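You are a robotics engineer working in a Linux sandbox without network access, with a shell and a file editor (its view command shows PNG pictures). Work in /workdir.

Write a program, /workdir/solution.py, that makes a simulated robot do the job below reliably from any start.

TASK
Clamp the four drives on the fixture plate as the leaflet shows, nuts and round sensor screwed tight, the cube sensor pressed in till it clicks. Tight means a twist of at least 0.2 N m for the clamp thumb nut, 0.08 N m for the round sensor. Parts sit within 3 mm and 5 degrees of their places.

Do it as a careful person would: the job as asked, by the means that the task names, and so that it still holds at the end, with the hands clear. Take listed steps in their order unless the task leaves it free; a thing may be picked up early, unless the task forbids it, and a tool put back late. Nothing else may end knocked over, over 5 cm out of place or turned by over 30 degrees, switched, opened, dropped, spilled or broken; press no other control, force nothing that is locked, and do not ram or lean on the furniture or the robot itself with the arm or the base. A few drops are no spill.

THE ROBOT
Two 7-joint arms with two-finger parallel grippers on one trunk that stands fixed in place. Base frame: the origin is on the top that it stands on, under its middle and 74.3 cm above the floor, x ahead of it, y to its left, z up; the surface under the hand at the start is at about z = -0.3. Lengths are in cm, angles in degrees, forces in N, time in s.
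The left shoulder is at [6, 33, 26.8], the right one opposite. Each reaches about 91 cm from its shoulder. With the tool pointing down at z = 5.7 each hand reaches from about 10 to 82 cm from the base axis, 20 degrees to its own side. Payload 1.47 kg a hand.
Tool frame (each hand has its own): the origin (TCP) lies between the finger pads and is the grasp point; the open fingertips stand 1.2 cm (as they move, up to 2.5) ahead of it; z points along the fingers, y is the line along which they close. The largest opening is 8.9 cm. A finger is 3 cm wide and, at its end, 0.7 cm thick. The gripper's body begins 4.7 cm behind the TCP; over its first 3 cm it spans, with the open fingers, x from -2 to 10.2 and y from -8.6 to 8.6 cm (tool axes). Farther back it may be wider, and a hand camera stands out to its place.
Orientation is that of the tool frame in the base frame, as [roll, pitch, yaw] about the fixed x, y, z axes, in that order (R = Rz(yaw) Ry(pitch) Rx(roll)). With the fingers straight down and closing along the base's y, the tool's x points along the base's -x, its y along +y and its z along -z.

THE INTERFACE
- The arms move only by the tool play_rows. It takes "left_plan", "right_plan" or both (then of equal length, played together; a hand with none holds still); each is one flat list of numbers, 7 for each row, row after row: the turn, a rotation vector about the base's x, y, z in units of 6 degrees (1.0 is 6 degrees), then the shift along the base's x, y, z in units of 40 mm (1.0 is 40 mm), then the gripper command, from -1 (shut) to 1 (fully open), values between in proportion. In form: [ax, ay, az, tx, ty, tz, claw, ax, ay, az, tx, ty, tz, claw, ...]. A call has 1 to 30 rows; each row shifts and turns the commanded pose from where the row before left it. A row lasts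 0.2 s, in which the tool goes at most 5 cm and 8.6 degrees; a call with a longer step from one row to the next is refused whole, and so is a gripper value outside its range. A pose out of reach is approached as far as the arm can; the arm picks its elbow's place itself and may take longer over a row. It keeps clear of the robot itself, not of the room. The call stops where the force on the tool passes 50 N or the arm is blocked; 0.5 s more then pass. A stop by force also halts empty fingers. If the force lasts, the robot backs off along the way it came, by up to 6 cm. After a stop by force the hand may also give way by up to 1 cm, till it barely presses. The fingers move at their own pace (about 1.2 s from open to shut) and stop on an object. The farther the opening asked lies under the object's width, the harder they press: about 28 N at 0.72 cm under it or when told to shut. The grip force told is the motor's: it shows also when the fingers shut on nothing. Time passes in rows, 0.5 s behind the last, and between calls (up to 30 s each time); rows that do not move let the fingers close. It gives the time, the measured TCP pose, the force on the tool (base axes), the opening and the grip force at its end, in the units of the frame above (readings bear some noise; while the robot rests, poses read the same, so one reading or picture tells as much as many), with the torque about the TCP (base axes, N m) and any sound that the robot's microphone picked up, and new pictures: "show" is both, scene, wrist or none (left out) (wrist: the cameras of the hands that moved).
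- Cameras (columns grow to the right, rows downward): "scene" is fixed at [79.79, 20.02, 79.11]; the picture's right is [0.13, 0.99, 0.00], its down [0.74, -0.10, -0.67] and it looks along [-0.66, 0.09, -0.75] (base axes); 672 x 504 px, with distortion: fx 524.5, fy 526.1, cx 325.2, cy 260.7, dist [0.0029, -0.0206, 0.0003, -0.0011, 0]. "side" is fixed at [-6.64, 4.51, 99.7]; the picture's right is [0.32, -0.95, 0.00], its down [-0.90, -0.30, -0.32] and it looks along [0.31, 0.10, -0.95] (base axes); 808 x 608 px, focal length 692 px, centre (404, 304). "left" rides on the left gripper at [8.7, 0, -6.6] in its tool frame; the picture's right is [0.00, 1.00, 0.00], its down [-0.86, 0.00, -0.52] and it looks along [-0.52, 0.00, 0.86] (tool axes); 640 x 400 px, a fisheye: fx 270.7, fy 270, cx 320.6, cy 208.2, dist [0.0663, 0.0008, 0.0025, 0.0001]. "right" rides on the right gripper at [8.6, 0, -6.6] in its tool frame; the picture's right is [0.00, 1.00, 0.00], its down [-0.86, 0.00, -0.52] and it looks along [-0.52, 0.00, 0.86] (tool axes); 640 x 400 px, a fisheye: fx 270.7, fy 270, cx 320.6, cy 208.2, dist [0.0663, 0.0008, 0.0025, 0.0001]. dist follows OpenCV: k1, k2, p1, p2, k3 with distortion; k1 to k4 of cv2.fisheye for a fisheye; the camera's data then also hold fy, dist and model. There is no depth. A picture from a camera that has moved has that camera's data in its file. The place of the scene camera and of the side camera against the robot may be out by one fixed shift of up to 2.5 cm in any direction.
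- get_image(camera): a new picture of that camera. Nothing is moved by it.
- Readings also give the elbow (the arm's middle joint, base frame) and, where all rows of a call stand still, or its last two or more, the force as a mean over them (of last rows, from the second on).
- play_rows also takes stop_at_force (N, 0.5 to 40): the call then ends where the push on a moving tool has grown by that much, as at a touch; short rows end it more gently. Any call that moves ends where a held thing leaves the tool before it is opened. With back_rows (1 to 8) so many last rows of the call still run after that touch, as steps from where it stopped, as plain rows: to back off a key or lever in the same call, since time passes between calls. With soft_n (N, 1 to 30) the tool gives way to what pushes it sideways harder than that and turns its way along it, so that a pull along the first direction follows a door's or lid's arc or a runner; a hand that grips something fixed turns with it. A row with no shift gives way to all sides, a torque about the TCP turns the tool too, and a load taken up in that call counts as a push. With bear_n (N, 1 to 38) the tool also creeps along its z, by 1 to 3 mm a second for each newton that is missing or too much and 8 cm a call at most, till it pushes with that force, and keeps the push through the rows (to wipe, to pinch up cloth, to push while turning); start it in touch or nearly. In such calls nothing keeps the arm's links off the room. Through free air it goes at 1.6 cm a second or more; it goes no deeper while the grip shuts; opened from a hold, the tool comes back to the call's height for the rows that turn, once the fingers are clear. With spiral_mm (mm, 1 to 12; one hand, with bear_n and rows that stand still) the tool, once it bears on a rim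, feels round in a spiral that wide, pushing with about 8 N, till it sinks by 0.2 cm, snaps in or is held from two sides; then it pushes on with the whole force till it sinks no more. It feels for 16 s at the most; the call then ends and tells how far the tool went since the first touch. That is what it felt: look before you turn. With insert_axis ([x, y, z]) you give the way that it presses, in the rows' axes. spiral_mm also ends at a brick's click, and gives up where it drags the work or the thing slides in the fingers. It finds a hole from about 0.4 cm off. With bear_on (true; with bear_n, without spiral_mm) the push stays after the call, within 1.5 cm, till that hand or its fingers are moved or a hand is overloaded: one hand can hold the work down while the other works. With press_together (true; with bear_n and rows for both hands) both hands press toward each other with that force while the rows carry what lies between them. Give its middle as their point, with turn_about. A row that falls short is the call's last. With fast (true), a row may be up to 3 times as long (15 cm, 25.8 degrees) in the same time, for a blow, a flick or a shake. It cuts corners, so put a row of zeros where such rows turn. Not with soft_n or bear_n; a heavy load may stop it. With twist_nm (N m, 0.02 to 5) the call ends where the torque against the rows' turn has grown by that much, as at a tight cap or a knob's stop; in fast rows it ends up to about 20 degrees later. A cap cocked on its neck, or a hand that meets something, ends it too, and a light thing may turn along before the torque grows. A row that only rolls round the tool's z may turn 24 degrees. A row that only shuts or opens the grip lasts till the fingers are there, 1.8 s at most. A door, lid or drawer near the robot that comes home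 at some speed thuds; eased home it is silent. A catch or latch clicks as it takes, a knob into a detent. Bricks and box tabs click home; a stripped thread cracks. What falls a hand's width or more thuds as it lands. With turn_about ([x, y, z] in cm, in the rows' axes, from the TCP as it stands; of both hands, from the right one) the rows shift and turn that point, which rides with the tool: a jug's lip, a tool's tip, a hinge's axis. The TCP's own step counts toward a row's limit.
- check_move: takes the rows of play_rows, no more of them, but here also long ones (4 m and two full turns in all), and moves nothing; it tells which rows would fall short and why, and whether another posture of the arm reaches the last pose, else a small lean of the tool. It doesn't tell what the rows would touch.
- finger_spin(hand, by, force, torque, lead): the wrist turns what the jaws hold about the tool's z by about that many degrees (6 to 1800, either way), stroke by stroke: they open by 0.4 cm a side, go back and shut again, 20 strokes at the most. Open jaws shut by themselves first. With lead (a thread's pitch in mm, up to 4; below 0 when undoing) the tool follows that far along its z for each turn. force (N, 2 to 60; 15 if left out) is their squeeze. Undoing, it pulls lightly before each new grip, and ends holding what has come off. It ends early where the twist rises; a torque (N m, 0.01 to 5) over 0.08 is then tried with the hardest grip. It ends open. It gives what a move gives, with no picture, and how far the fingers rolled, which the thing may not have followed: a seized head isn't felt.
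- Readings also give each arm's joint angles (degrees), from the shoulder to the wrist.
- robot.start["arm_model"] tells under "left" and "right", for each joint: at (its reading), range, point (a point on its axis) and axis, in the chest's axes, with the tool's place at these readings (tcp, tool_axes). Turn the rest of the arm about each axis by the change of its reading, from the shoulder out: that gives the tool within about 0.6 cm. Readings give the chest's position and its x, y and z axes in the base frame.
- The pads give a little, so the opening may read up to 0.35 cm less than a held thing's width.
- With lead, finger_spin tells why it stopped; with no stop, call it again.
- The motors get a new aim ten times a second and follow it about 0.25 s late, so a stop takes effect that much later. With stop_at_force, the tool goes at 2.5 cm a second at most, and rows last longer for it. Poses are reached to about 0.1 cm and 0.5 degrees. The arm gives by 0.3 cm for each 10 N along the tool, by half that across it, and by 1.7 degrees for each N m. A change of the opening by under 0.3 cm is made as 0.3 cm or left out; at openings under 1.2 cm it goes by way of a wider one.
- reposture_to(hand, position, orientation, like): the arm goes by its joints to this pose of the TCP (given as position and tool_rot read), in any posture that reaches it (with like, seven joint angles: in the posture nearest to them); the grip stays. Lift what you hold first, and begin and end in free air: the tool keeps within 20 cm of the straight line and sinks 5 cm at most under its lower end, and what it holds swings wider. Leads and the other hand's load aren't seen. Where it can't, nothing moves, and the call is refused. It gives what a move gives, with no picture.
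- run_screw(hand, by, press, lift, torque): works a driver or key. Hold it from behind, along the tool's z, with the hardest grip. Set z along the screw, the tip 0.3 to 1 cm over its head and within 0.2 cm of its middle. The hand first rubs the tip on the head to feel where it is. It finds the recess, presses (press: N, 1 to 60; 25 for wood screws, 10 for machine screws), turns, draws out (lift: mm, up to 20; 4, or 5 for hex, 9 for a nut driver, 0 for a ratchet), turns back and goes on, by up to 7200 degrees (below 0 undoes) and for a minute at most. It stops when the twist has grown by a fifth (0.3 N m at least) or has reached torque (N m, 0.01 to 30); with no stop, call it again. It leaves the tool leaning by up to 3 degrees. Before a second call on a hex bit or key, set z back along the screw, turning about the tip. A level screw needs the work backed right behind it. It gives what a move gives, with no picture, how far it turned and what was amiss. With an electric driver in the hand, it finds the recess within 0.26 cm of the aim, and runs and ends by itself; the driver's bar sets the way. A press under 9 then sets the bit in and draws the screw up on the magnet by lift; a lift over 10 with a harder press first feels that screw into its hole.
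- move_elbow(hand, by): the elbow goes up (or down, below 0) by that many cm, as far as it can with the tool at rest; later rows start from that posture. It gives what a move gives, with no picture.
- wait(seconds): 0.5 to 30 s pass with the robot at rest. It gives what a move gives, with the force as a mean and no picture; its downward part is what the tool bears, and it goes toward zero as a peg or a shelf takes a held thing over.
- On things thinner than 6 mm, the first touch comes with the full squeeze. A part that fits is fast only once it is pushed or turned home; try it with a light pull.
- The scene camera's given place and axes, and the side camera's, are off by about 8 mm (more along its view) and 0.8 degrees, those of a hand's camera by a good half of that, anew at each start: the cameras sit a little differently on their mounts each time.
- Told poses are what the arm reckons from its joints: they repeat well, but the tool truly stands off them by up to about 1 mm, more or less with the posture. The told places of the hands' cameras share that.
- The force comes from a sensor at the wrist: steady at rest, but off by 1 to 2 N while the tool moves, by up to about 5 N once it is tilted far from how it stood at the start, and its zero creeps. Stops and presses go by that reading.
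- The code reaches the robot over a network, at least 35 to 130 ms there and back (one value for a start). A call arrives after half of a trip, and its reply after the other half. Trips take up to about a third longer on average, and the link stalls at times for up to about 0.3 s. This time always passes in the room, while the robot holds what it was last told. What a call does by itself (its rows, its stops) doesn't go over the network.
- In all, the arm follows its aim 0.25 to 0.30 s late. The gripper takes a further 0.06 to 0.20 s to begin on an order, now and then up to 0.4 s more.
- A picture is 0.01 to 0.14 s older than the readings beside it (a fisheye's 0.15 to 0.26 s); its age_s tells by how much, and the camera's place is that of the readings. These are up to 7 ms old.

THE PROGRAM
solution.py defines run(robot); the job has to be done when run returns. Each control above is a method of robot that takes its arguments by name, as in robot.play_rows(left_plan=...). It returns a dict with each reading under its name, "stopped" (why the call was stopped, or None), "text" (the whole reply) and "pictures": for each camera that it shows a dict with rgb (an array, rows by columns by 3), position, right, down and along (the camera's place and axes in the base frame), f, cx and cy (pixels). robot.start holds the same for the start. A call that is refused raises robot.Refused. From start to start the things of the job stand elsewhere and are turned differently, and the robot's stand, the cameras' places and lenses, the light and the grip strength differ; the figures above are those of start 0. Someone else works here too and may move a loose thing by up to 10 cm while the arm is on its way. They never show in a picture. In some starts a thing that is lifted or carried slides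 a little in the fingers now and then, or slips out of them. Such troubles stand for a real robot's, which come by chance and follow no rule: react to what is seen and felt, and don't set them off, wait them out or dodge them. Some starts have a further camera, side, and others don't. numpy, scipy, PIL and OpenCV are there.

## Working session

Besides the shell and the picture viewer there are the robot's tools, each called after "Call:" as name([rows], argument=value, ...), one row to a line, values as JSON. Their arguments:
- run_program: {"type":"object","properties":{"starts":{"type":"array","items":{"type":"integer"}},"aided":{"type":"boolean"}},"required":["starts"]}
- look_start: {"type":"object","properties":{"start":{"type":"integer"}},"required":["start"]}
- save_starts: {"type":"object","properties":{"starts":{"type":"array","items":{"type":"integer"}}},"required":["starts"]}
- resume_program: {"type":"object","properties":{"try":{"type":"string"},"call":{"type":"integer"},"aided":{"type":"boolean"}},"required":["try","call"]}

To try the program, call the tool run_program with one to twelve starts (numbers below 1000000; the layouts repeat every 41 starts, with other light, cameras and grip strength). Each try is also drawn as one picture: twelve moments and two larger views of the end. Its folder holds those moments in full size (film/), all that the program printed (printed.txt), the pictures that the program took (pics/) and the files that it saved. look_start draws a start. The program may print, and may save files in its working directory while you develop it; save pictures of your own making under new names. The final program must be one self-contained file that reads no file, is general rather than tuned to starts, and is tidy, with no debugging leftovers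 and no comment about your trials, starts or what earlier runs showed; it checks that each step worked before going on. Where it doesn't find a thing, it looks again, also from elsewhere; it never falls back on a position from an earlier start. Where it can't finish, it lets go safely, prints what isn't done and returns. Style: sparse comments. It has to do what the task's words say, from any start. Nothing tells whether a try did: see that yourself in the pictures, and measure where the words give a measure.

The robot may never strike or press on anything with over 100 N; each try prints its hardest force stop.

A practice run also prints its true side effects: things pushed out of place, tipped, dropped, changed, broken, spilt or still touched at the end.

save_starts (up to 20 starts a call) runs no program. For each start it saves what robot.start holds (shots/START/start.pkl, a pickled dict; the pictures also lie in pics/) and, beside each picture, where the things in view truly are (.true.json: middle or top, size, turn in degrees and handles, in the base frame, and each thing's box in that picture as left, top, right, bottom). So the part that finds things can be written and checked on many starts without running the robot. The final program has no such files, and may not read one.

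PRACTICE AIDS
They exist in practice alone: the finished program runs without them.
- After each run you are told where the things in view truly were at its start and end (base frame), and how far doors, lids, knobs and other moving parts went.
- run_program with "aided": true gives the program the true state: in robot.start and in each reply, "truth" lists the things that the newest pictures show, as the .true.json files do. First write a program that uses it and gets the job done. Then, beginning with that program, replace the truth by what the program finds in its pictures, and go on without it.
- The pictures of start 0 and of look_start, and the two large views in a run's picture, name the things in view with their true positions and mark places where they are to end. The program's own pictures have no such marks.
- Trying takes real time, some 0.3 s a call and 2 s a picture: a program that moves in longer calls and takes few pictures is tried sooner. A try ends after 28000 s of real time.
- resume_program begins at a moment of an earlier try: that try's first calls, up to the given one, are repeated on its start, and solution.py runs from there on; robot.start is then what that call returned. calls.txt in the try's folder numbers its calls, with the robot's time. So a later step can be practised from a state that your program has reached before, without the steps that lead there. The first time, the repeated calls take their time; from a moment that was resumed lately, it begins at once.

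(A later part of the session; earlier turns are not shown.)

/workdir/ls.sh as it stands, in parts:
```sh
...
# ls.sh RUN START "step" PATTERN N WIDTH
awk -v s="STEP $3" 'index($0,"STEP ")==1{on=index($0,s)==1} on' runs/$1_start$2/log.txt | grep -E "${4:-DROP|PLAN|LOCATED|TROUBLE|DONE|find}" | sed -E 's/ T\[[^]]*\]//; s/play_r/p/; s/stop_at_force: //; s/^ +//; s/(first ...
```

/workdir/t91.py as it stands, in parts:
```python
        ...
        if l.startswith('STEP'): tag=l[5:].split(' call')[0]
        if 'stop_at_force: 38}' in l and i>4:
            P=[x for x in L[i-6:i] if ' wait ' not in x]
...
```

```bash
cd /workdir && cat src/n_job.py
```

```text
from m_looking import *  #dev


# ---------------------------------------------------------------- doing the job

# Where a seat may be from where it is seen: along the pads, across them, and turned (as a shift of the part's ends).
SEAT_ERRORS = np.stack(np.mgrid[-15:16, -15:16, -4:5], -1) / 30
# Torque, lead in mm, most turns.
THREADS = {"round": (0.12, 0.6, 7), "nut": (0.3, 1.1, 11)}
MOST_PUSH, MOST_WEIGHT = 44.0, 3.5


def likeliest_seat(touches, lever):
    """The seat error that best explains where, and how high up on a rim or its chamfer, a part has touched."""
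    errors = np.abs(SEAT_ERRORS[..., None, :] - touches[:, :3])
    away = np.maximum(errors[..., 0], errors[..., 1] + errors[..., 2])
    heights = np.clip(touches[:, 3] - np.median(touches[:, 3]), -0.3, 0.3)
    odds = (1 + norm(SEAT_ERRORS / (0.26, 0.26, 1.1 * lever)) ** 2) ** -3
    odds *= np.prod(1 - 0.85 * np.exp(-(away / 0.09) ** 4), -1)
    odds *= sum(np.exp(-200 * len(touches) * np.var(heights - np.minimum(away, chamfer), -1))
                for chamfer in (0, 0.15, 0.3))
    return SEAT_ERRORS.reshape(-1, 3)[ndimage.gaussian_filter(odds, 1.5, mode="constant").argmax()]


def has_entered(heights, entry):
    """Whether the last touch lies below a seat's rim, either as that was seen or as earlier touches have felt it."""
    if not entry:
        return heights[-1] < 0.6
    return heights[-1] < max(min(entry - 0.06, 1.1), sorted(heights)[-2:][0] - 0.7 * entry)


def clicked(hand):
    return "snap" in hand.heard or "click" in hand.heard


class Job:
    def __init__(self, robot):
        self.world, readings = World(), dict(robot.start)
        self.hands = left, right = [Hand(robot, name, readings, self.world) for name in HANDS]
        left.other, right.other = right, left
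        self.plate = Part("plate", "fixture plate")
        self.steps = leaflet_steps(self.plate)
        self.world.parts += [self.plate] + [step.part for step in self.steps]
        self.scout = Scout(self.world, self.hands, self.plate)
        self.towed, self.doubt = False, None

    def above(self, hand, T):
        return raised(T, self.world, hand.load, hand.held)

    def withdraw(self, hand):
        """Rises from the work; an empty hand first slackens its fingers."""
        high = self.above(hand, hand.aim)
        if gap(high, hand.aim)[0] > 0.1:
            if not hand.load and hand.asked < hand.opening - 0.2:
                hand.grip(hand.opening + 0.7)
            hand.line(high, 8)

    def reach(self, hand, part, grasp):
        """Follows a part by sight till the fingers hold it."""
        def hover():
            return raised(part.pose @ grasp.tool, self.world, part, inv(grasp.tool))

        hand.grip(grasp.opening)
        hand.travel([hover(), part.pose @ grasp.tool])
        views = [hand.look()]
        if not self.scout.follow(part, views, 0.25):
            raise Trouble(f"the {part.name} is no longer where it was")
        out = part.pose[:3, :3] @ side_up(part.pose)
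        near = pose(4 * out) @ part.pose @ grasp.tool
        if not hand.feel(near):
            raise Trouble(f"something is in the way of the {part.name}")
        views.append(hand.look())
        before, hand.tare = part.centre, hand.weight
        if not self.scout.follow(part, views[1:], 0.25) or norm(part.centre - before) > 0.3:
            raise Trouble(f"the {part.name} is no longer where it was")
        self.scout.follow(part, views, 0.08)
        T = part.pose @ grasp.tool
        if not hand.feel(T) and gap(hand.pose, T)[0] > 0.3:
            raise Trouble(f"the fingers do not get round the {part.name}")
        miss = untwist(inv(hand.pose) @ T) * [1, 0, 1, 0, 1, 0]
        hand.grip(0)
        if abs(hand.opening - grasp.width) > grasp.tolerance:
            raise Trouble(f"the fingers did not close on the {part.name}")
        hand.load, hand.held, hand.load_width = part, twist(miss) @ inv(grasp.tool), hand.opening
        origin, part.pose, hand.sag = part.pose, None, -hand.pose[2, :3]
        return origin

    def lift(self, hand):
        """Raises the load, but lets it go again if it is held fast or takes something heavier along."""
        part, before = hand.load, max(hand.weight, hand.tare)
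        rise = min((self.above(hand, hand.aim) - hand.aim)[2, 3], 2.5)
        if not hand.feel(shift(z=rise) @ hand.aim, 30) or hand.weight - before > MOST_WEIGHT:
            self.drop_gently(hand)
            raise Trouble(f"the {part.name} is stuck")
        self.withdraw(hand)

    def bring(self, hand, place, base, entry, sweep=0):
        """Carries the load to just over a place on a base part, or else in the room; gives the tool's pose for it."""
        part = hand.load

        def target():
            return (base.pose @ place if base else place) @ inv(hand.held)

        def carry():
            hand.travel([self.above(hand, target()), target()] + swings(target(), 1.3 * sweep)[::6])
            return hand.look()

        views = [carry()]
        if base and not self.scout.follow(self.plate, views, 0.2):
            self.scout.locate(self.plate)
            views = [carry()]
        self.scout.sight_load(hand, views[0])
        if not hand.feel(shift(z=entry + 0.8) @ target()):
            raise Trouble(f"something is in the way of the {part.name}")
        views.append(hand.look())
        self.scout.sight_load(hand, views[1])
        if base and not self.scout.follow(base, views, 0.12 if base is self.plate else 0.05):
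            raise Trouble(f"the {base.name} is no longer where it was")
        return target()

    def offer(self, hand, T, entry):
        """Lowers the load till it touches, and tries again a little aside while it only meets the rim."""
        part, threaded = hand.load, entry and hand.load.kind in THREADS
        seat = flat(*(T @ hand.held)[:3, 3], yaw_of(T))
        tool, lever = inv(seat) @ T, np.radians(part.shape.half[:2].max())
        guess, bias, touches, hand.heard = np.zeros(3), np.zeros(3), [], ""
        while len(touches) < (14 if entry else 2):
            x, y, ends = guess + bias
            aimed = seat @ flat(x, y, 0, ends / lever) @ tool
            hand.feel(shift(z=max(hand.aim[2, 3] - T[2, 3], 0)) @ aimed, 8)
            hand.feel(shift(z=-0.5) @ aimed, 7 if len(touches) > 1 else 4, 2.5 if entry > 5 else 1.5)
            # Once past the rim, it is only rubbing on its guide.
            for force in (9, 12, 15):
                if not threaded and 0.3 < (hand.pose - T)[2, 3] < entry - 0.6:
                    hand.feel(shift(z=-0.2) @ aimed, force, 1.5)
            at = inv(seat) @ hand.pose @ inv(tool)
            touches.append([at[0, 3], at[1, 3], yaw_of(at) * lever, at[2, 3]])
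            if threaded:
                hand.line(shift(z=-0.15) @ hand.aim)
            elif clicked(hand) or has_entered([touch[3] for touch in touches], entry):
                return
            # A thread that has taken holds the part down.
            held_down = not hand.feel(shift(z=0.6) @ hand.aim, 4 if threaded else 10, 1.5)
            if held_down and threaded and at[2, 3] < entry + 0.3:
                return
            bias -= np.clip(touches[-1][:3] - guess, -0.1, 0.1) * [0.5, 0.5, 0]
            guess = likeliest_seat(np.array(touches), lever)
        raise Trouble(f"the {part.name} does not go into its seat")

    def leave(self, hand, part, opening, up=0.2, on_plate=False):
        """Opens, draws back, and tells whether the part is seen to stay in the pose expected."""
        hand.grip(opening)
        hand.feel(shift(z=4) @ hand.aim, 8)
        views = [hand.look()]
        self.withdraw(hand)
        if part.kind in SEEN_END_ON:
            views += hand.look_askance() or self.scout.circle(part.centre)
        if on_plate:
            self.scout.follow(self.plate, views, 0.15)
        return self.scout.follow(part, views, 0.1, up)

    def set_down(self, hand, grasp, place):
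        part = hand.load
        entry = 2.0 if part.kind in HOLDER_FLOORS and side_up(place) is Z else 0.0
        self.offer(hand, self.bring(hand, place, None, entry), entry)
        hand.unload(self.world.settled(part, place))
        if not self.leave(hand, part, grasp.opening, 0.2 if part.kind in SEEN_END_ON else 0.0):
            raise Trouble(f"the {part.name} did not stay as it was set down")

    def tow(self, hand, grasp, goal):
        """Slides the plate over the bench by a stud."""
        slide = (goal - self.plate.pose)[:3, 3]
        self.reach(hand, self.plate, grasp)
        self.towed = True
        try:
            hand.feel(pose(slide) @ hand.aim, 20, 1.5)
        finally:
            hand.load = None
            self.plate.lay(self.world.settled(self.plate, hand.aim @ hand.held))
            hand.grip(grasp.opening)
        self.withdraw(hand)
        stud = grasp.tool[:3, 3]
        self.scout.locate(self.plate, [self.plate.pose @ about(stud, turn(Z, angle)) for angle in range(-18, 19, 3)])

    def drag(self, part, hand, touch, goal):
        """Slides a part that the fingers cannot get round, with the shut fingertips on its top."""
        T = part.pose @ touch.tool
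        hand.grip(0)
        hand.travel([raised(T, self.world), T, goal @ touch.tool])
        hand.shunned.append(T)
        if not hand.feel(shift(z=1) @ T) or hand.feel(shift(z=-0.5) @ T, 3, 1.0):
            raise Trouble(f"the fingertips do not meet the {part.name}")
        hand.line(shift(z=-0.2) @ hand.aim)
        hand.feel(goal @ inv(part.pose) @ hand.aim, 15, 1.5)
        self.withdraw(hand)
        self.scout.locate(part, [blend(part.pose, goal, share) for share in (0.5, 0.75, 1)])

    def screw(self, hand, part, sweep):
        """Turns a part till it is tight; the round sensor in single strokes, which keep the hand off the stud."""
        torque, lead, turns = THREADS[part.kind]
        middle, rolled = hand.aim, 0.0
        while rolled < 360 * turns:
            stroke = 1080
            if part.kind == "round":
                stroke = 2 * sweep if rolled else sweep
                if rolled:
                    hand.line(pose(hand.aim[:3, 3], (middle @ turn(Z, -sweep))[:3, :3]))
            reply = hand.call("finger_spin", hand=hand.name, by=stroke, torque=torque, lead=lead)
            hand.aim, hand.asked = hand.pose, hand.opening
            if reply["stopped"]:
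                return "torque asked" in reply["stopped"]
            rolled += max(float(reply.get("fingers rolled", stroke)), 30)
        return False

    def press(self, hand):
        """Pushes ever harder till a click is heard, steering out the side force so that the push stays straight."""
        start, zero = hand.aim, hand.rest()
        for push in np.r_[np.arange(5, MOST_PUSH, 3), [MOST_PUSH] * 3]:
            if clicked(hand) or hand.pose[2, 3] < start[2, 3] - 0.35:
                break
            if not hand.line(pose((hand.rest() - zero - push * Z) * [0.022, 0.022, 0.035]) @ hand.aim):
                break
        hand.line(pose(hand.pose[:3, 3], start[:3, :3]), 3)
        return clicked(hand)

    def seat(self, hand, grasp, step, T):
        part = step.part
        self.offer(hand, T, step.entry)
        hand.unload(T @ hand.held)
        if part.kind in THREADS:
            step.fastened = self.screw(hand, part, step.sweep)
        elif part.kind == "cube":
            step.fastened = self.press(hand) or self.press_from_above(hand, grasp)
        stays = self.leave(hand, part, max(grasp.opening, hand.asked), on_plate=part.kind in FASTENED)
        if not (stays and step.sits()):
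            raise Trouble(f"the {part.name} is not seen in its seat")
        if not step.fastened:
            raise Trouble(f"the {part.name} is not fast yet")

    def press_from_above(self, hand, grasp):
        """Presses with the fingertips on the cube's top, to either side of its pin."""
        hand.grip(grasp.opening)
        hand.feel(shift(z=2) @ hand.aim)
        hand.grip(0.9)
        return not hand.feel(shift(z=-2) @ hand.aim, 4, 1.0) and self.press(hand)

    def begin(self, move):
        """Puts the hand that makes a move first in the list."""
        self.hands.sort(key=lambda hand: hand is not move[0])
        return move

    def advance(self, step):
        """Makes the next move that brings a part toward its seat."""
        part, seats = step.part, [step.base.pose @ seat for seat in step.seats]
        started = part.kind in FASTENED and step.sits(step.entry + 0.3)
        step.sweep = seat_sweep(self.hands, part, [part.pose] if started else seats)
        if part.kind == "round" and (step.sweep or 0) < 20 and not (started or self.towed):
            move = plan_tow(self.hands, self.plate, part, step.seats)
            if move:
                return self.tow(*self.begin(move))
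        if step.sweep is None:
            raise Trouble(f"no hand can get at the seat of the {part.name}")
        move = plan(self.hands, part, [part.pose] if started else seats, step.sweep, not started)
        if not move:
            move = None if started else plan_drag(self.hands, part)
            if not move:
                raise Trouble(f"no hand can get at the {part.name}")
            return self.drag(part, *self.begin(move))
        self.carry_out(step, move, next((own for own, T in zip(step.seats, seats) if T is move[2]), None), started)

    def take_off(self, step):
        self.scout.loosen(step.part)
        move = plan_aside(self.hands, step.part)
        if not move:
            raise Trouble(f"no hand can get at the {step.part.name}")
        self.carry_out(step, move)

    def carry_out(self, step, move, seat=None, started=False):
        """Takes a part to a free spot or into a seat, or goes on fastening it there."""
        hand, grasp, goal = self.begin(move)
        part, at = step.part, step.part.pose
        step.hunches = [at]
        try:
            step.hunches = [self.reach(hand, part, grasp)]
            if started:
                return self.seat(hand, grasp, step, shift(z=(step.base.pose @ step.seats[0] - at)[2, 3]) @ hand.aim)
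            self.lift(hand)
            at = goal
            if seat is None:
                return self.set_down(hand, grasp, goal)
            self.seat(hand, grasp, step, self.bring(hand, seat, step.base, step.entry, step.sweep))
        except Trouble:
            hand.shunned.append(at @ grasp.tool)
            self.put_back(hand, grasp, step.hunches[0])
            raise

    def put_back(self, hand, grasp, origin):
        """Frees a hand of its load: where that came from, on a free spot, or at last straight below."""
        if hand.load:
            spots = sorted(bench_goals(self.world, hand.load, side_up(origin)),
                           key=lambda goal: goal[1] + gap(goal[0], origin)[1] / 30)
            places = (T for T, _ in spots if np.isfinite(crowding(self.world, T @ inv(hand.held), grasp, [])))
            for place in [origin, *itertools.islice(places, 4)]:
                if hand.load:
                    with contextlib.suppress(Trouble):
                        self.lift(hand)
                        self.set_down(hand, grasp, place)
        self.drop_gently(hand)

    def drop_gently(self, hand):
        if hand.load:
            hand.feel(hand.lowest())
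            self.leave(hand, hand.unload(hand.pose @ hand.held), hand.opening + 0.7)

    def open_steps(self):
        return [step for step in self.steps if step.part not in self.scout.built]

    def uppermost(self, step):
        """The step itself, or the later one whose part has to come off before this one's can be handled."""
        poses = step.part.pose, step.base.pose @ step.seats[0]
        P = np.concatenate([apply(shift(z=z) @ T, step.part.shape.skin[::3]) for T in poses for z in range(1, 10)])
        for later in self.steps[:self.steps.index(step):-1]:
            if later.part.pose is not None and later.part.distance(P).min() < -0.2:
                return self.uppermost(later)
        return step

    def work_at(self, step):
        if self.doubt or step.part.pose is None:
            sought = self.doubt = self.doubt or step
            seat = sought.base.pose @ sought.seats[0]
            self.scout.locate(sought.part, sought.hunches + [seat, shift(z=min(sought.entry, 1.0)) @ seat])
        elif step.fastened and step.sits():
            self.scout.build_in(step)
        else:
            self.doubt = self.uppermost(step)
            if self.doubt is step:
                self.advance(step)
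            else:
                self.take_off(self.doubt)
        self.doubt = None

    def do(self, step):
        """Works at a step till it is done, or till an earlier one is seen to have come undone."""
        for hand in self.hands:
            hand.shunned = []
        while self.open_steps()[:1] == [step]:
            step.rounds += 1
            if step.rounds > 40:
                raise Trouble(f"the {step.part.name} does not get to its seat")
            try:
                self.work_at(step)
            except Trouble as trouble:
                print(f"Trying again: {trouble}.")
                step.troubles += 1
                with contextlib.suppress(NoWay):
                    self.withdraw(self.hands[0])
                if step.troubles == 5:
                    self.doubt.part.pose = self.doubt.part.last_seen = None
                if step.troubles > 9:
                    raise

    def clear_away(self):
        for hand in self.hands:
            for action in (self.drop_gently, self.withdraw, Hand.park):
                with contextlib.suppress(Trouble):
                    action(hand)


def run(robot):
    job = Job(robot)
    try:
        job.scout.survey()
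        while job.open_steps():
            job.do(job.open_steps()[0])
    except Trouble as trouble:
        print(f"Stopping: {trouble}.")
    except Exception as error:
        print(f"Stopping on an error: {error!r}.")
        log(_tb.format_exc())  #dev
    job.clear_away()
    left = [step.part.name for step in job.open_steps()]
    print("Not done: " + ", ".join(left) + "." if left else "The fixture is built.")
```

```bash
cd /workdir && grep -n -E "^(STEP|TROUBLE|DROP|DONE|LOCATED|PLAN)" runs/040_start115/log.txt | cut -c1-170 | sed -n 1,70p
```

```text
46:STEP round sensor call 42 t 55.4
47:PLAN round sensor sweep 45 ('left', 'cost 0.5', 'open 3.06', 'bench', array([37.2 ,  6.  , -0.43])) 2s
72:PLAN round sensor sweep 45 ('left', 'cost 0.0', 'open 2.80', 'seat', array([29.22,  9.33,  1.97])) 1s
129:DONE round sensor [0.2  0.14 0.  ]
130:STEP first comb call 126 t 313.6
131:PLAN first comb sweep 0 ('left', 'cost 0.0', 'open 3.20', 'seat', array([21.69,  9.42,  0.87])) 0s
157:DONE first comb [ 0.1  -0.1   0.18]
158:STEP second comb call 155 t 356.1
159:PLAN second comb sweep 0 ('left', 'cost 2.1', 'open 3.20', 'seat', array([21.09, 19.07,  0.87])) 2s
191:DONE second comb [ 0.06 -0.1   0.04]
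192:STEP red drive call 190 t 410.3
193:PLAN red drive sweep 0 ('left', 'cost 2.1', 'open 1.35', 'seat', array([17.5 , 13.97,  1.67])) 1s
224:DONE red drive [ 0.06 -0.04  0.05]
225:STEP yellow drive call 222 t 458.2
226:PLAN yellow drive sweep 0 ('left', 'cost 0.0', 'open 1.35', 'seat', array([20.27, 13.84,  1.67])) 1s
260:DONE yellow drive [ 0.05 -0.19  0.81]
261:STEP blue drive call 258 t 511.6
262:PLAN blue drive sweep 0 ('left', 'cost 0.0', 'open 1.35', 'seat', array([22.68, 14.49,  1.67])) 1s
320:TROUBLE the blue drive is not seen in its seat
340:LOCATED blue drive [22.79 13.49  5.6 ] off[-0.11 -0.01  0.1 ] yaw0.2 tilt15.3/16
341:DONE blue drive [ 1.01  0.23 14.31]
342:STEP first comb call 331 t 604.5
359:LOCATED first comb [21.79  8.61  2.55] off[-0.11  0.11 -0.05] yaw0.5 tilt32.2/33
449:PLAN first comb sweep 0 ('left', 'cost 0.0', 'open 3.20', 'seat', array([21.61,  9.49,  0.87])) 2s
453:TROUBLE the first comb is no longer where it was
468:LOCATED first comb [21.75  9.45  2.28] off[-0.05  0.25 -0.02] yaw0.6 tilt1.1/0
469:DONE first comb [ 0.06 -0.09  1.18]
470:STEP red drive call 464 t 835.3
471:PLAN red drive sweep 0 ('left', 'cost 4.8', 'open 1.59', 'bench', array([38.4 , 32.4 , -0.43])) 1s
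495:PLAN red drive sweep 0 ('left', 'cost 2.1', 'open 1.35', 'seat', array([17.48, 14.03,  1.67])) 1s
521:DONE red drive [ 0.04 -0.07  0.  ]
522:STEP yellow drive call 522 t 922.4
523:PLAN yellow drive sweep 0 ('left', 'cost 0.0', 'open 1.35', 'seat', array([19.95, 13.97,  1.67])) 1s
535:TROUBLE the yellow drive slipped out of the fingers
557:LOCATED yellow drive [24.76 35.39  3.62] off[ 0.16 -0.21  0.02] yaw0.4 tilt0.5/0
558:PLAN yellow drive sweep 0 ('left', 'cost 2.1', 'open 1.35', 'seat', array([20.07, 13.74,  1.67])) 1s
589:DONE yellow drive [ 0.09 -0.04  0.01]
590:STEP blue drive call 584 t 1014.9
591:PLAN blue drive sweep 0 ('left', 'cost 0.0', 'open 1.35', 'seat', array([22.85, 14.09,  1.67])) 1s
624:DONE blue drive [ 0.07 -0.17  0.02]
625:STEP green drive call 619 t 1068.3
626:PLAN green drive sweep 0 ('left', 'cost 2.1', 'open 1.35', 'seat', array([25.28, 14.64,  1.67])) 1s
652:DONE green drive [ 0.14 -0.11  0.28]
653:STEP first sleeve call 648 t 1110.2
654:PLAN first sleeve sweep 0 ('right', 'cost 2.8', 'open 3.00', 'seat', array([14.23, 13.7 ,  1.35])) 2s
682:DONE first sleeve [0.13 0.03 0.  ]
683:STEP second sleeve call 677 t 1158.8
684:PLAN second sleeve sweep 0 ('right', 'cost 0.0', 'open 3.00', 'seat', array([28.68, 14.62,  1.35])) 0s
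709:DONE second sleeve [ 0.12 -0.12  0.  ]
710:STEP clamp bar call 703 t 1196.9
711:PLAN clamp bar sweep 0 ('right', 'cost 0.0', 'open 4.20', 'seat', array([21.51, 14.02,  8.67])) 0s
737:DONE clamp bar [ 0.11 -0.06  0.09]
738:STEP first thumb nut call 730 t 1239.5
739:PLAN first thumb nut sweep 30 ('right', 'cost 0.0', 'open 3.86', 'seat', array([14.31, 13.46,  9.87])) 2s
769:DONE first thumb nut [0.02 0.04 0.  ]
770:STEP second thumb nut call 760 t 1429.4
771:PLAN second thumb nut sweep 30 ('right', 'cost 0.0', 'open 3.86', 'seat', array([28.68, 14.73,  9.87])) 0s
801:DONE second thumb nut [0.06 0.08 0.  ]
802:STEP cube sensor call 790 t 1622.5
803:PLAN cube sensor sweep 0 ('left', 'cost 0.5', 'open 2.77', 'bench', array([38.4 , 22.8 , -0.43])) 3s
832:PLAN cube sensor sweep 0 ('right', 'cost 0.0', 'open 2.80', 'seat', array([21.57, 14.03,  9.87])) 0s
871:DONE cube sensor [0.01 0.16 0.14]
```

```bash
cd /workdir && cat src/m_looking.py
```

```text
from k_grasps import *  #dev


# ---------------------------------------------------------------- the leaflet's steps

FASTENED = ("round", "nut", "cube")
SEEN_END_ON = ("comb",) + DRIVES


class Step:
    """A part, its seat on another part, the ways round that it fits, and how far over the seat it meets its guide."""

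    def __init__(self, part, base, seat, ways, entry):
        self.part, self.base, self.entry = part, base, entry
        self.seats = [seat @ turn(Z, way) for way in ways]
        self.fastened = part.kind not in FASTENED
        self.hunches, self.sweep, self.rounds, self.troubles = [], 0, 0, 0

    def misfit(self):
        """How far the part is beside its seat, over it, and turned from it."""
        places = [inv(self.base.pose @ seat) @ self.part.pose for seat in self.seats]
        angle = tilt_of(places[0]) if self.part.shape.is_round else min(gap(np.eye(4), T)[1] for T in places)
        return norm(places[0][:2, 3]), places[0][2, 3], angle

    def sits(self, height=0.3):
        aside, over, angle = self.misfit()
        if self.part.kind == "cube" and self.fastened:
            height = 0.5
        return aside < 0.3 and -0.4 < over < height and angle < 5


def leaflet_steps(plate):
    bar, pairs = Part("bar", "clamp bar"), (("first", -1), ("second", 1))
    return [
        Step(Part("round", "round sensor"), plate, shift(*BOSS, BOSS_TOP), range(0, 360, 10), BOSS_STUD_TOP - BOSS_TOP),
        *(Step(Part("comb", f"{nth} comb"), plate, flat(0, side * POCKET_Y, POCKET_FLOOR, 90 + 90 * side), [0],
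               RIM_TOP - POCKET_FLOOR)
          for nth, side in pairs),
        *(Step(Part(colour, f"{colour} drive"), plate, shift(x, 0, POCKET_FLOOR + SLOT_FLOOR), [0], 3 - SLOT_FLOOR)
          for colour, x in zip(DRIVES, SLOTS)),
        *(Step(Part("sleeve", f"{nth} sleeve"), plate, shift(side * STUD_X, 0, SLEEVE_SEAT), ANY_WAY,
               STUD_TOP - SLEEVE_SEAT)
          for nth, side in pairs),
        Step(bar, plate, shift(z=BAR_SEAT), (0, 180), STUD_TOP - BAR_SEAT),
        *(Step(Part("nut", f"{nth} thumb nut"), plate, shift(side * STUD_X, 0, BAR_SEAT + BAR_THICKNESS), ANY_WAY,
               STUD_TOP - BAR_SEAT - BAR_THICKNESS) for nth, side in pairs),
        Step(Part("cube", "cube sensor"), bar, shift(z=BAR_THICKNESS), (0, 90, 180, 270), CLIP_TOP - BAR_THICKNESS),
    ]


# ---------------------------------------------------------------- keeping track of the parts

# Where each camera goes for the first look round: x, y, z, heading, lean.
SURVEY = {
    "right": [(26, -12, 36, 10, 12), (26, -4, 36, -70, 14), (38, -40, 36, -140, 5),
              (45, -8, 36, 180, 5), (34, 12, 34, 120, 8), (22, 2, 34, 60, 14)],
    "left": [(28, 60, 38, 10, 12), (33, 44, 38, -85, 14), (46, 40, 38, 180, 5),
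             (44, 16, 36, 160, 5), (32, 16, 36, 80, 14), (24, 8, 36, -10, 12)],
}


def camera_pose(x, y, z, heading, lean):
    return flat(x, y, z, heading) @ DOWN @ turn(Y, lean) @ shift(-8.6, 0, 6.5)


def cocked(part, T):
    """The poses in which a drive can jam in its slot with one end high."""
    angles = (-22, -14, -7, 7, 14, 22) if part.kind in DRIVES and tilt_of(T) < 5 else ()
    return [shift(z=abs(angle) / 17) @ T @ about(part.shape.centre, turn(X, angle)) for angle in angles]


class Scout:
    """Finds the parts, and finds them again when they are not where they were."""

    def __init__(self, world, hands, plate):
        self.world, self.hands, self.plate = world, hands, plate
        self.built, self.assembly = [], plate.shape

    def build_in(self, step):
        """From now on a part goes along with the plate, and helps to show where that is."""
        part = step.part
        part.lay(min((step.base.pose @ seat for seat in step.seats), key=lambda T: gap(T, part.pose)[1]))
        self.note_built(self.built + [part])

    def loosen(self, part):
        self.note_built([p for p in self.built if p is not part])

    def note_built(self, parts):
        back = inv(self.plate.pose)
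        solids = [s.moved(back @ p.pose) for p in parts if p.kind not in FASTENED for s in p.shape.solids]
        self.built, self.assembly = parts, Shape(self.plate.shape.solids + solids, 0.25)

    def tour(self):
        views = []
        for name, stations in SURVEY.items():
            hand = next(hand for hand in self.hands if hand.name == name)
            for station in stations:
                with contextlib.suppress(NoWay):
                    hand.travel([camera_pose(*station)])
                    views.append(self.open_look(hand))
        return views

    @staticmethod
    def open_look(hand):
        if not hand.load and hand.asked < FULL_OPENING:
            hand.grip(FULL_OPENING)
        return hand.look()

    def circle(self, point, count=4):
        """Views of a place from several sides."""
        def stations(hand):
            found = []
            for heading in range(-180, 180, 45):
                out = turn(Z, heading)[:2, 0]
                poses = (camera_pose(*(point[:2] - radius * out), self.world.level + 27, heading, 6)
                         for radius in (15, 10, 4))
                poses = (raised(T, self.world, hand.load, hand.held) for T in poses)
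                found += itertools.islice((T for T in poses if hand.postures([T])[1].min(initial=np.inf) < 8), 1)
            return hand, found

        loaded = [hand for hand in self.hands if hand.load]
        hand, poses = max(map(stations, loaded or self.hands), key=lambda option: min(len(option[1]), 6))
        poses = [poses[i] for i in sorted({i * len(poses) // count for i in range(count * bool(poses))})]
        views = []
        while poses:
            nearest = int(np.argmin([np.abs(hand.postures([T])[0][0] - hand.joints).max() for T in poses]))
            with contextlib.suppress(NoWay):
                hand.travel([poses.pop(nearest)])
                views.append(self.open_look(hand))
        return views

    def survey(self):
        world, views = self.world, self.tour()
        calibrate(views)
        outline_bench(Census(views, world))
        end = GRID[world.bench, 1].max()
        if end > 55:
            views += self.circle(np.array([28, end - 13]))
        census = Census(views, world)
        outline_bench(census)
        if not census.find(self.plate, [Z], [0.0]):
            self.locate(self.plate)
        census = Census(views, world)
        for kind, stock in STOCK.items():
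            full, holder = Part(f"full {kind}", kind), Part(kind, kind)
            world.parts.append(holder)
            if census.find(full, [Z], [0.0]):
                holder.lay(full.pose)
                for item, place in stock:
                    part = next(p for p in world.parts if p.kind == item and p.pose is None)
                    part.lay(full.pose @ place)
                    part.slot = part.pose
        for part in sorted(world.parts, key=lambda p: -p.shape.half.max()):
            if part.pose is None and not census.find(part, LOOKS[part.kind][2][:1], [0.0, BOARD_TOP]):
                census.find(part, LOOKS[part.kind][2], ANY_FLOOR)
        map_bench(census)

    def fit(self, part, views, T, aside, up=0.0):
        size, up = part.shape.half.max(), max(up, 0.005 if is_level(T) else 0.08)
        tilt = min(4.0, 30 * up / size)
        shape, others = part.shape, self.world.around(part) + [view.load for view in views[-1:] if view.load]
        if part is self.plate:
            shape, others = self.assembly, [other for other in others if other[0] not in self.built]
        spread = leeway(aside, up, tilt, min(8.0, 50 * aside / size))
        views = best_views(views, part.shape, T, others, 4)
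        fits = [Fit(views, shape, A, spread, others) for A in [T] + (cocked(part, T) if up > 0.1 else [])]
        return max(fits, key=lambda fit: fit.edges + 0.05 * (fit is fits[0]))

    def follow(self, part, views, aside, up=0.0):
        """Refines a resting part's pose; tells whether the views show it there."""
        fit = self.fit(part, views, part.pose, aside, up)
        if fit.evidence < 6 or not confirms(part, fit):
            return False
        self.move(part, fit.pose)
        return True

    def move(self, part, T):
        """Notes a new pose; what is built on the plate goes along with it."""
        T = self.world.settled(part, T)
        for rider in self.built if part is self.plate else []:
            rider.lay(T @ inv(part.pose) @ rider.pose)
        part.lay(T)

    def inspect(self, views):
        """Finds the combs and drives that have been knocked out of their seats before the bar has come to hold them."""
        upset, exposed = [], [p for p in self.built if p.kind in SEEN_END_ON]
        if exposed and all(p.kind != "bar" for p in self.built) and self.follow(self.plate, views, 0.25):
            for part in exposed:
                fit = self.fit(part, views, part.pose, 0.15, 0.3)
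                if fit.evidence > 100 and (fit.edges < 0.33 or tilt_of(fit.pose) > 7):
                    upset.append(part)
                    self.loosen(part)
                    part.lay(fit.pose)
        return upset

    def review(self, sought, views, near, hunches):
        """Checks the loose parts round a place, and searches the views for those that are gone."""
        world, gone, upset = self.world, {}, self.inspect(views)
        for part in world.parts:
            loose = part not in self.built and part.pose is not None
            if part is sought or part in upset or loose and (near is None or norm((part.centre - near)[:2]) < 16):
                poses = [T for T in [part.pose] + (hunches if part is sought else []) if T is not None]
                best = max((self.fit(part, views, T, 0.25, 0.3 * (part is sought)) for T in poses),
                           key=lambda fit: likeness(part, fit), default=None)
                if best and best.evidence > 15 and confirms(part, best):
                    self.move(part, best.pose)
                elif part is sought or best.evidence > 40:
                    gone[part], part.pose = part.pose, None
        census = Census(views, world)
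        for part, old in sorted(gone.items(), key=lambda item: -item[0].shape.half.max()):
            found = census.find(part, LOOKS[part.kind][2], ANY_FLOOR, None if near is None else part.last_seen)
            if part is self.plate and old is not None:
                new, part.pose = part.pose, old
                self.move(part, new if found else old)
            gone[part] = found
        if gone.get(sought, True) and sought is not self.plate:
            sought.lay(settle_double(views, sought, sought.pose, world.around(sought), sought not in gone).pose)
        return gone.get(sought, True)

    def locate(self, part, hunches=()):
        """Looks for a part round where it was last seen, then all over the bench."""
        near = part.last_seen
        if near is not None:
            views = self.circle(near)
            if len(views) > 1 and self.review(part, views, near, list(hunches)):
                return
        if any(hand.load for hand in self.hands) or not self.review(part, self.tour(), None, list(hunches)):
            raise Trouble(f"the {part.name} is not to be seen")

    def sight_load(self, hand, view):
        """Refines how the held part sits between the pads, where it can slide down and pivot."""
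        shape, T, axes = hand.load.shape, view.tool @ hand.held, view.tool[:3, :3]
        overlap = tip_reach(hand.opening) - apply(hand.held, shape.corners)[:, 2].min()
        slides = [about(view.tool[:3, 3], turn(axes[:, 1], angle)) @ pose(drop * axes @ hand.sag)
                  for drop in np.arange(0, np.clip(overlap - 0.6, 1.0, 2.5), 0.29) for angle in (0, -4.5, 4.5)]
        steady = Fit([view], shape, T, leeway((0.06, 0.03), 0.01, (0.1, 0.4), 0.2, axes))
        slid = [Fit([view], shape, slide @ T, leeway((0.06, 0.03), 0.08, (0.1, 0.7), 0.2, axes)) for slide in slides]
        best = max([steady] + slid,
                   key=lambda fit: fit.firmness + fit.score + 0.12 * (fit is steady) - gap(T, fit.pose)[1] / 50)
        self.note = steady, best, best is not steady  #dev
        if best.edges < 0.4:
            best = Fit([view], shape, T, leeway((0.35, 0.02), 0.35, (0.2, 7), 0.2, axes))
        if best.edges > 0.4:
            hand.held = inv(view.tool) @ best.pose
```

```bash
cd /workdir && sed -n 261,362p runs/040_start115/log.txt | sed -E 's/ T\[[^]]*\]//; s/play_r/p/; s/stop_at_force: //; s/^ +//; s/stopped: .*touch.*/TOUCH/; s/ +/ /g' | cut -c1-190
```

```text
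STEP blue drive call 258 t 511.6
PLAN blue drive sweep 0 ('left', 'cost 0.0', 'open 1.35', 'seat', array([22.68, 14.49, 1.67])) 1s
#259 514.1 l p1 p[20.09,14.37,16.06] r[177.0,-1.5,160.4] F[-0.2,0.8,0.3] w1.32/0.1 
#260 516.9 l repost p[29.39,-4.13,39.62] r[99.1,-11.4,-9.3] F[-0.4,0.6,0.4] w1.32/0.2 q[106,-61,-50,152,49,13,-15] d1 
#261 519.7 l repost p[24.9,27.69,20.68] r[-179.9,0.1,-178.3] F[-0.1,0.6,0.1] w1.32/0.1 q[86,-40,-44,145,151,-68,63] d4 
fit v46 blue drive 1 0.25 e0.86 p0.99 s0.84 n43 moved [-0.09 -0.07 0. ] off[-0.18 -0.18 0.07] yaw0.4 tilt0.0/0
#265 525.3 l p19 {5.0} p[24.88,27.72,11.35] r[-180.0,0.2,-178.4] F[-0.3,0.6,0.1] w1.32/0.1 
fit v47 blue drive 1 0.25 e0.78 p0.97 s0.76 n62 moved [ 0.1 0.1 -0. ] off[-0.09 -0.09 0.07] yaw0.7 tilt0.0/0
fit v47 blue drive 2 0.08 e0.62 p0.96 s0.60 n131 moved [ 0.03 -0.03 -0. ] off[-0.05 -0.11 0.07] yaw0.7 tilt0.0/0
#268 528.8 l p9 {5.0} p[24.97,27.81,7.44] r[-180.0,0.2,-178.3] F[-0.5,0.9,0.3] w1.32/0.0 
#269 530.0 l p1 p[24.96,27.81,7.43] r[-180.0,0.2,-178.3] F[-0.5,0.7,0.4] w0.68/27.7 
#270 531.6 l p5 {30} p[24.99,27.76,9.96] r[-180.0,0.2,-178.3] F[-0.5,0.8,-0.5] w0.68/27.8 
#271 533.6 l p7 p[24.99,27.76,21.03] r[-179.9,0.1,-178.4] F[-0.3,1.1,-0.7] w0.68/27.9 
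#272 535.4 l repost p[43.28,10.08,30.54] r[178.9,60.5,126.6] F[-0.3,0.2,-0.7] w0.68/27.8 q[94,-50,-45,146,104,-24,48] d3 
REFUSED reposture_to reposture_to was refused (it found no way there; nothing moved) [106. -63. -47. 148. 50. 18. 40.] [28.2 -3.8 45.5]
#273 536.7 l repost p[39.38,0.68,40.15] r[113.4,66.2,37.4] F[0.2,0.7,-0.5] w0.68/27.8 q[99,-56,-46,147,79,-2,42] d2 
#274 538.0 l repost p[28.28,-3.71,45.48] r[94.4,41.6,-8.0] F[0.0,0.7,-0.4] w0.68/27.5 q[99,-56,-43,146,62,25,32] d12 
#275 541.2 l repost p[22.68,14.53,20.87] r[-179.9,0.1,-85.6] F[-0.7,0.6,-0.4] w0.68/27.9 q[122,-83,-49,152,-50,102,16] d3 
fit v48 fixture plate 1 0.2 e0.61 p0.92 s0.56 n552 moved [ 0.03 0.03 -0. ] off[0.02 0.32 0.09] yaw0.8 tilt0.0/0
load v48 close e0.55 n95 wide e0.75 SLID by [ 0.46 -0.04 0.78] 5.1 off[-0.03 0.43 -0.26] yaw0.2 tilt5.2/7
#279 546.7 l p17 {5.0} p[22.65,14.53,12.71] r[-179.6,5.2,-85.2] F[-0.6,0.7,-0.1] w0.68/28.1 
load v49 close e0.76 n104 wide e0.76 by [-0. -0. -0.] 0.2 off[ 0.03 0.56 -0.29] yaw0.5 tilt0.2/2
fit v49 fixture plate 2 0.12 e0.54 p0.91 s0.49 n1344 moved [ 0.02 -0.07 -0.02] off[0.04 0.26 0.08] yaw0.8 tilt0.1/0
offer [22.64 14.53 9.74]
#282 549.0 l p1 {8} p[22.71,14.45,12.67] r[-179.6,5.2,-85.2] F[-0.4,0.8,-0.1] w0.68/27.8 
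#283 550.8 l p12 {4} p[22.71,14.45,11.42] r[-179.7,5.2,-85.2] F[-0.9,0.9,0.8] w0.68/27.6 stopped in row 6 (left hand): the force on the tool changed by as much as was asked; the commanded po
#284 552.0 l p3 {10} p[22.73,14.45,12.08] r[-179.6,5.2,-85.2] F[-0.4,0.7,-0.5] w0.68/27.6 
#285 552.8 l p1 {8} p[22.67,14.53,12.04] r[-179.6,5.2,-85.2] F[-0.5,0.6,-0.4] w0.68/28.0 
#286 554.2 l p10 {4} p[22.7,14.47,11.5] r[-179.7,5.2,-85.2] F[-0.7,0.9,0.7] w0.68/27.6 stopped in row 4 (left hand): the force on the tool changed by as much as was asked; the commanded pose
#287 555.1 l p2 {10} p[22.63,14.56,12.12] r[-179.6,5.2,-85.2] F[-0.5,1.0,-0.3] w0.68/27.7 
#288 555.9 l p1 {8} p[22.63,14.55,12.11] r[-179.6,5.2,-85.2] F[-0.5,0.9,-0.4] w0.68/27.9 
#289 557.4 l p10 {7} p[22.67,14.57,11.43] r[-179.6,5.3,-85.1] F[-0.6,0.7,-0.4] w0.68/27.8 stopped in row 5 (left hand): the force on the tool changed by as much as was asked; the commanded p
#290 558.4 l p2 {10} p[22.65,14.55,12.1] r[-179.6,5.2,-85.2] F[-0.5,0.7,-0.4] w0.68/27.8 
#291 559.2 l p1 {8} p[22.52,14.58,12.05] r[-179.6,5.2,-85.2] F[-0.1,0.9,-0.5] w0.68/27.9 
#292 560.6 l p10 {7} p[22.53,14.61,11.41] r[-179.6,5.2,-85.2] F[-0.6,1.3,1.1] w0.68/27.9 stopped in row 4 (left hand): the force on the tool changed by as much as was asked; the commanded po
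#293 561.8 l p3 {10} p[22.55,14.54,12.08] r[-179.6,5.2,-85.1] F[-0.5,0.7,-0.3] w0.68/28.1 
#294 562.6 l p1 {8} p[22.62,14.46,12.03] r[-179.6,5.2,-85.1] F[-0.7,0.6,-0.2] w0.68/27.9 
#295 564.2 l p10 {7} p[22.64,14.39,11.4] r[-179.7,4.9,-85.2] F[-0.6,0.5,0.4] w0.68/28.0 stopped in row 5 (left hand): the force on the tool changed by as much as was asked; the commanded pos
#296 565.4 l p3 {10} p[22.62,14.43,11.99] r[-179.8,5.3,-85.2] F[-0.4,0.5,-0.2] w0.68/28.3 
#297 566.2 l p1 {8} p[22.56,14.54,12.06] r[-179.9,5.3,-85.2] F[-0.5,0.5,-0.2] w0.68/28.3 
#298 567.7 l p10 {7} p[22.57,14.5,11.38] r[-179.9,5.1,-85.2] F[-0.7,1.2,1.0] w0.68/27.8 stopped in row 5 (left hand): the force on the tool changed by as much as was asked; the commanded pos
#299 568.7 l p2 {10} p[22.54,14.49,12.0] r[-179.4,5.3,-85.2] F[-0.3,0.6,-0.2] w0.68/27.7 
#300 569.5 l p1 {8} p[22.55,14.5,11.98] r[-179.4,5.4,-84.7] F[-0.4,0.7,-0.4] w0.68/28.1 
#301 571.0 l p10 {7} p[22.52,14.54,11.37] r[-179.5,5.1,-84.7] F[-0.4,0.9,0.7] w0.68/27.9 stopped in row 5 (left hand): the force on the tool changed by as much as was asked; the commanded po
#302 572.0 l p2 {10} p[22.54,14.55,12.0] r[-179.5,5.1,-84.7] F[-0.6,0.6,-0.2] w0.68/28.3 
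#303 572.8 l p1 {8} p[22.8,14.56,11.96] r[-179.6,5.1,-84.7] F[-0.6,0.7,0.0] w0.68/27.7 
#304 574.2 l p10 {7} p[22.74,14.55,11.36] r[-179.6,5.1,-84.8] F[-1.0,1.0,1.3] w0.68/27.5 stopped in row 4 (left hand): the force on the tool changed by as much as was asked; the commanded po
#305 575.2 l p2 {10} p[22.82,14.62,11.96] r[-179.6,5.1,-84.7] F[-0.8,0.7,-0.2] w0.68/28.1 
#306 576.0 l p1 {8} p[22.79,14.74,11.92] r[-179.7,5.1,-85.1] F[-1.4,0.4,-0.4] w0.68/28.1 
#307 577.5 l p10 {7} p[22.78,14.71,11.34] r[-179.6,5.1,-85.2] F[-0.9,1.4,1.8] w0.68/28.0 stopped in row 5 (left hand): the force on the tool changed by as much as was asked; the commanded po
#308 578.6 l p6 {9} p[22.8,14.7,11.26] r[-179.6,5.2,-85.2] F[-0.9,0.6,0.3] w0.72/27.5 stopped in row 3 (left hand): the force on the tool changed by as much as was asked; the commanded pose 
#309 579.9 l p6 {12} p[22.81,14.69,11.21] r[-179.6,5.2,-85.2] F[-0.5,0.6,0.1] w0.72/28.4 stopped in row 3 (left hand): the force on the tool changed by as much as was asked; the commanded po
#310 581.6 l p6 {15} p[22.82,14.65,9.77] r[-179.7,4.8,-85.3] F[-2.0,-0.4,4.7] w0.72/27.7 
offered [0.18 0.12 0.03]
#311 583.2 l p1 p[22.82,14.64,9.77] r[-179.7,4.9,-85.3] F[-0.4,0.6,0.4] w1.32/0.0 
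#312 585.6 l p9 {8} p[22.78,14.71,13.49] r[-179.5,5.5,-84.8] F[-0.5,0.7,0.4] w1.32/0.0 
#315 587.7 l p2 p[22.79,14.76,16.07] r[-179.5,5.5,-84.8] F[-0.6,0.6,0.2] w1.32/0.2 
#316 589.8 l repost p[22.85,14.76,16.11] r[175.2,2.8,-149.8] F[-0.5,0.7,0.4] w1.32/0.0 q[116,-70,-55,156,-50,91,-53] d4 
fit v51 blue drive 2 0.1 e0.62 p0.51 s0.32 n188 moved [ 0.11 -0.13 0.12] off[-0.06 0.84 -0.21] yaw0.6 tilt14.3/16
TROUBLE the blue drive is not seen in its seat
LOCATE blue drive
#319 592.7 l repost p[15.74,14.36,19.24] r[180.0,-5.9,180.0] F[-0.3,0.5,0.2] w1.32/0.1 q[126,-87,-48,158,-44,100,-69] d4 
#320 594.5 l p1 p[15.72,14.35,19.23] r[179.9,-6.0,-179.9] F[-0.3,0.8,0.1] w8.88/0.0 
#323 597.4 l repost p[22.84,7.17,19.2] r[179.8,-5.9,-90.0] F[-0.5,0.6,0.1] w8.88/0.2 q[76,-36,-20,155,-10,55,-25] d2 
#326 600.5 l repost p[29.96,14.36,19.22] r[179.9,-6.1,0.2] F[-0.2,0.5,0.3] w8.88/0.0 q[19,-38,20,156,11,56,30] d0 
#329 603.5 l repost p[22.86,21.5,19.19] r[-180.0,-5.9,90.0] F[-0.4,0.6,0.0] w8.88/0.1 q[-18,-77,44,160,37,91,85] d1 
fit v55 fixture plate 4 0.25 e0.37 p0.80 s0.30 n1876 moved [-0.15 -0.06 0.01] off[-0.12 0.2 0.1 ] yaw-0.1 tilt0.0/0
fit v55 first comb 4 0.15 e0.26 p0.63 s0.17 n347 moved [ 0.06 -0.05 0.85] off[-0.23 0.96 0.62] yaw1.3 tilt1.8/33
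fit v55 second comb 4 0.15 e0.56 p0.92 s0.51 n324 moved [ 0.03 -0.17 0.27] off[-0.11 -0.09 0.34] yaw-0.4 tilt1.4/0
fit v55 red drive 4 0.15 e0.66 p0.85 s0.56 n291 moved [0.12 0.14 0.49] off[-0.09 0.17 0.06] yaw0.6 tilt4.6/6
fit v55 yellow drive 4 0.15 e0.65 p0.45 s0.30 n262 moved [0.04 0.16 0.49] off[-0.07 0.07 0.06] yaw0.2 tilt5.1/5
fit v55 fixture plate 4 0.25 e0.40 p0.82 s0.33 n1584 moved [-0.01 0.01 0.01] off[-0.12 0.2 0.1 ] yaw-0.1 tilt0.0/0
fit v55 first comb 4 0.25 e0.27 p0.63 s0.17 n347 moved [ 0.01 -0. 0.02] off[-0.22 0.95 0.64] yaw1.4 tilt2.0/33
fit v55 blue drive 4 0.25 e0.54 p0.56 s0.31 n281 moved [-0.07 -0.36 0.18] off[-0.13 0.48 -0.03] yaw0.4 tilt15.4/16
fit v55 blue drive 4 0.25 e0.16 p0.05 s0.01 n174 moved [ 0.02 0.02 -0.17] off[ 2.07 14.21 -1.99] yaw87.7 tilt0.6/16
fit v55 blue drive 4 0.25 e0.62 p0.59 s0.36 n292 moved [ 0.06 -0.97 0.43] off[-0.11 0. 0.1 ] yaw0.1 tilt15.3/16
fit v55 blue drive 4 0.25 e0.62 p0.59 s0.37 n291 moved [ 0.06 -0.96 -0.57] off[-0.11 0.01 0.1 ] yaw0.2 tilt15.3/16
fit v55 second thumb nut 4 0.25 e0.59 p0.87 s0.51 n113 moved [-0.11 0.04 0. ] off[-0.16 0.09 0.03] yaw-74.5 tilt0.0/0
find first comb False ([0.43, 0.41, 0.41], [0.37, 0.36, 0.35, 0.35, 0.35]) s0.34 21s
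LOCATED blue drive [22.79 13.49 5.6 ] off[-0.11 -0.01 0.1 ] yaw0.2 tilt15.3/16
DONE blue drive [ 1.01 0.23 14.31]
STEP first comb call 331 t 604.5
LOCATE first comb
#332 631.3 l repost p[21.6,16.7,19.24] r[-180.0,-6.0,90.0] F[-0.5,1.0,0.2] w8.88/0.2 q[-17,-78,50,156,42,94,91] d2 
#335 634.2 l repost p[28.72,9.49,19.19] r[-179.9,-5.7,0.0] F[-0.5,1.0,0.3] w8.88/0.1 q[29,-31,18,151,6,54,42] d0 
#338 637.6 l repost p[21.62,2.37,19.18] r[-179.9,-5.8,-90.1] F[-0.4,1.0,0.1] w8.88/0.0 q[74,-27,-12,150,-4,52,-25] d2 
#341 641.4 l repost p[14.53,9.43,19.19] r[179.9,-6.2,-179.9] F[-0.5,0.8,0.3] w8.88/0.0 q[118,-60,-45,156,-32,77,-80] d3 
fit v59 fixture plate 4 0.25 e0.40 p0.82 s0.32 n1757 moved [-0. -0.02 0.01] off[-0.13 0.18 0.11] yaw0.0 tilt0.0/0
fit v59 second comb 4 0.15 e0.57 p0.82 s0.46 n312 moved [ 0.05 -0.21 0.25] off[-0.11 -0.14 0.32] yaw-0.2 tilt1.9/0
fit v59 red drive 4 0.15 e0.63 p0.88 s0.56 n309 moved [0.11 0.12 0.5 ] off[-0.11 0.14 0.08] yaw0.6 tilt4.8/6
fit v59 yellow drive 4 0.15 e0.65 p0.50 s0.32 n274 moved [0.04 0.17 0.46] off[-0.09 0.07 0.03] yaw0.2 tilt5.2/5
fit v59 fixture plate 4 0.25 e0.40 p0.82 s0.32 n1758 moved [-0. -0. 0.01] off[-0.13 0.18 0.11] yaw0.0 tilt0.0/0
fit v59 first comb 4 0.25 e0.06 p0.11 s0.01 n268 moved [0.11 0.55 0.38] off[21.12 14.14 -0.85] yaw-41.1 tilt0.6/0
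fit v59 first comb 4 0.25 e0.25 p0.80 s0.20 n256 moved [ 0.05 0.09 -0.43] off[-0.25 1.1 -0.66] yaw-0.5 tilt1.9/33
fit v59 first comb 4 0.25 e0.33 p0.83 s0.28 n366 moved [ 0.18 -0.47 0.04] off[-0.12 0.54 0.11] yaw0.5 tilt1.1/33
fit v59 blue drive 4 0.25 e0.62 p0.56 s0.35 n318 moved [ 0. 0.11 -0.05] off[-0.11 0.1 0.05] yaw0.5 tilt15.3/16
fit v59 second thumb nut 4 0.25 e0.60 p0.87 s0.52 n112 moved [-0. 0.03 -0. ] off[-0.17 0.11 0.03] yaw-73.2 tilt0.0/0
find first comb True ([0.58, 0.57, 0.53], [0.52, 0.52, 0.51, 0.48, 0.47]) s0.45 21s
LOCATED first comb [21.79 8.61 2.55] off[-0.11 0.11 -0.05] yaw0.5 tilt32.2/33
#344 669.2 l p1 p[14.52,9.4,19.27] r[-180.0,-6.2,-179.9] F[-0.6,0.7,0.1] w1.36/0.0 
#345 671.6 l repost p[22.81,14.15,22.22] r[-179.8,0.3,94.4] F[-0.7,0.2,0.2] w1.36/0.1 q[124,-82,-48,150,-48,102,-164] d3 
fit v60 blue drive 1 0.25 e0.74 p0.92 s0.68 n70 moved [ 0.07 0.14 -0.11] off[-0.04 0.24 -0.06] yaw-0.5 tilt15.3/16
```

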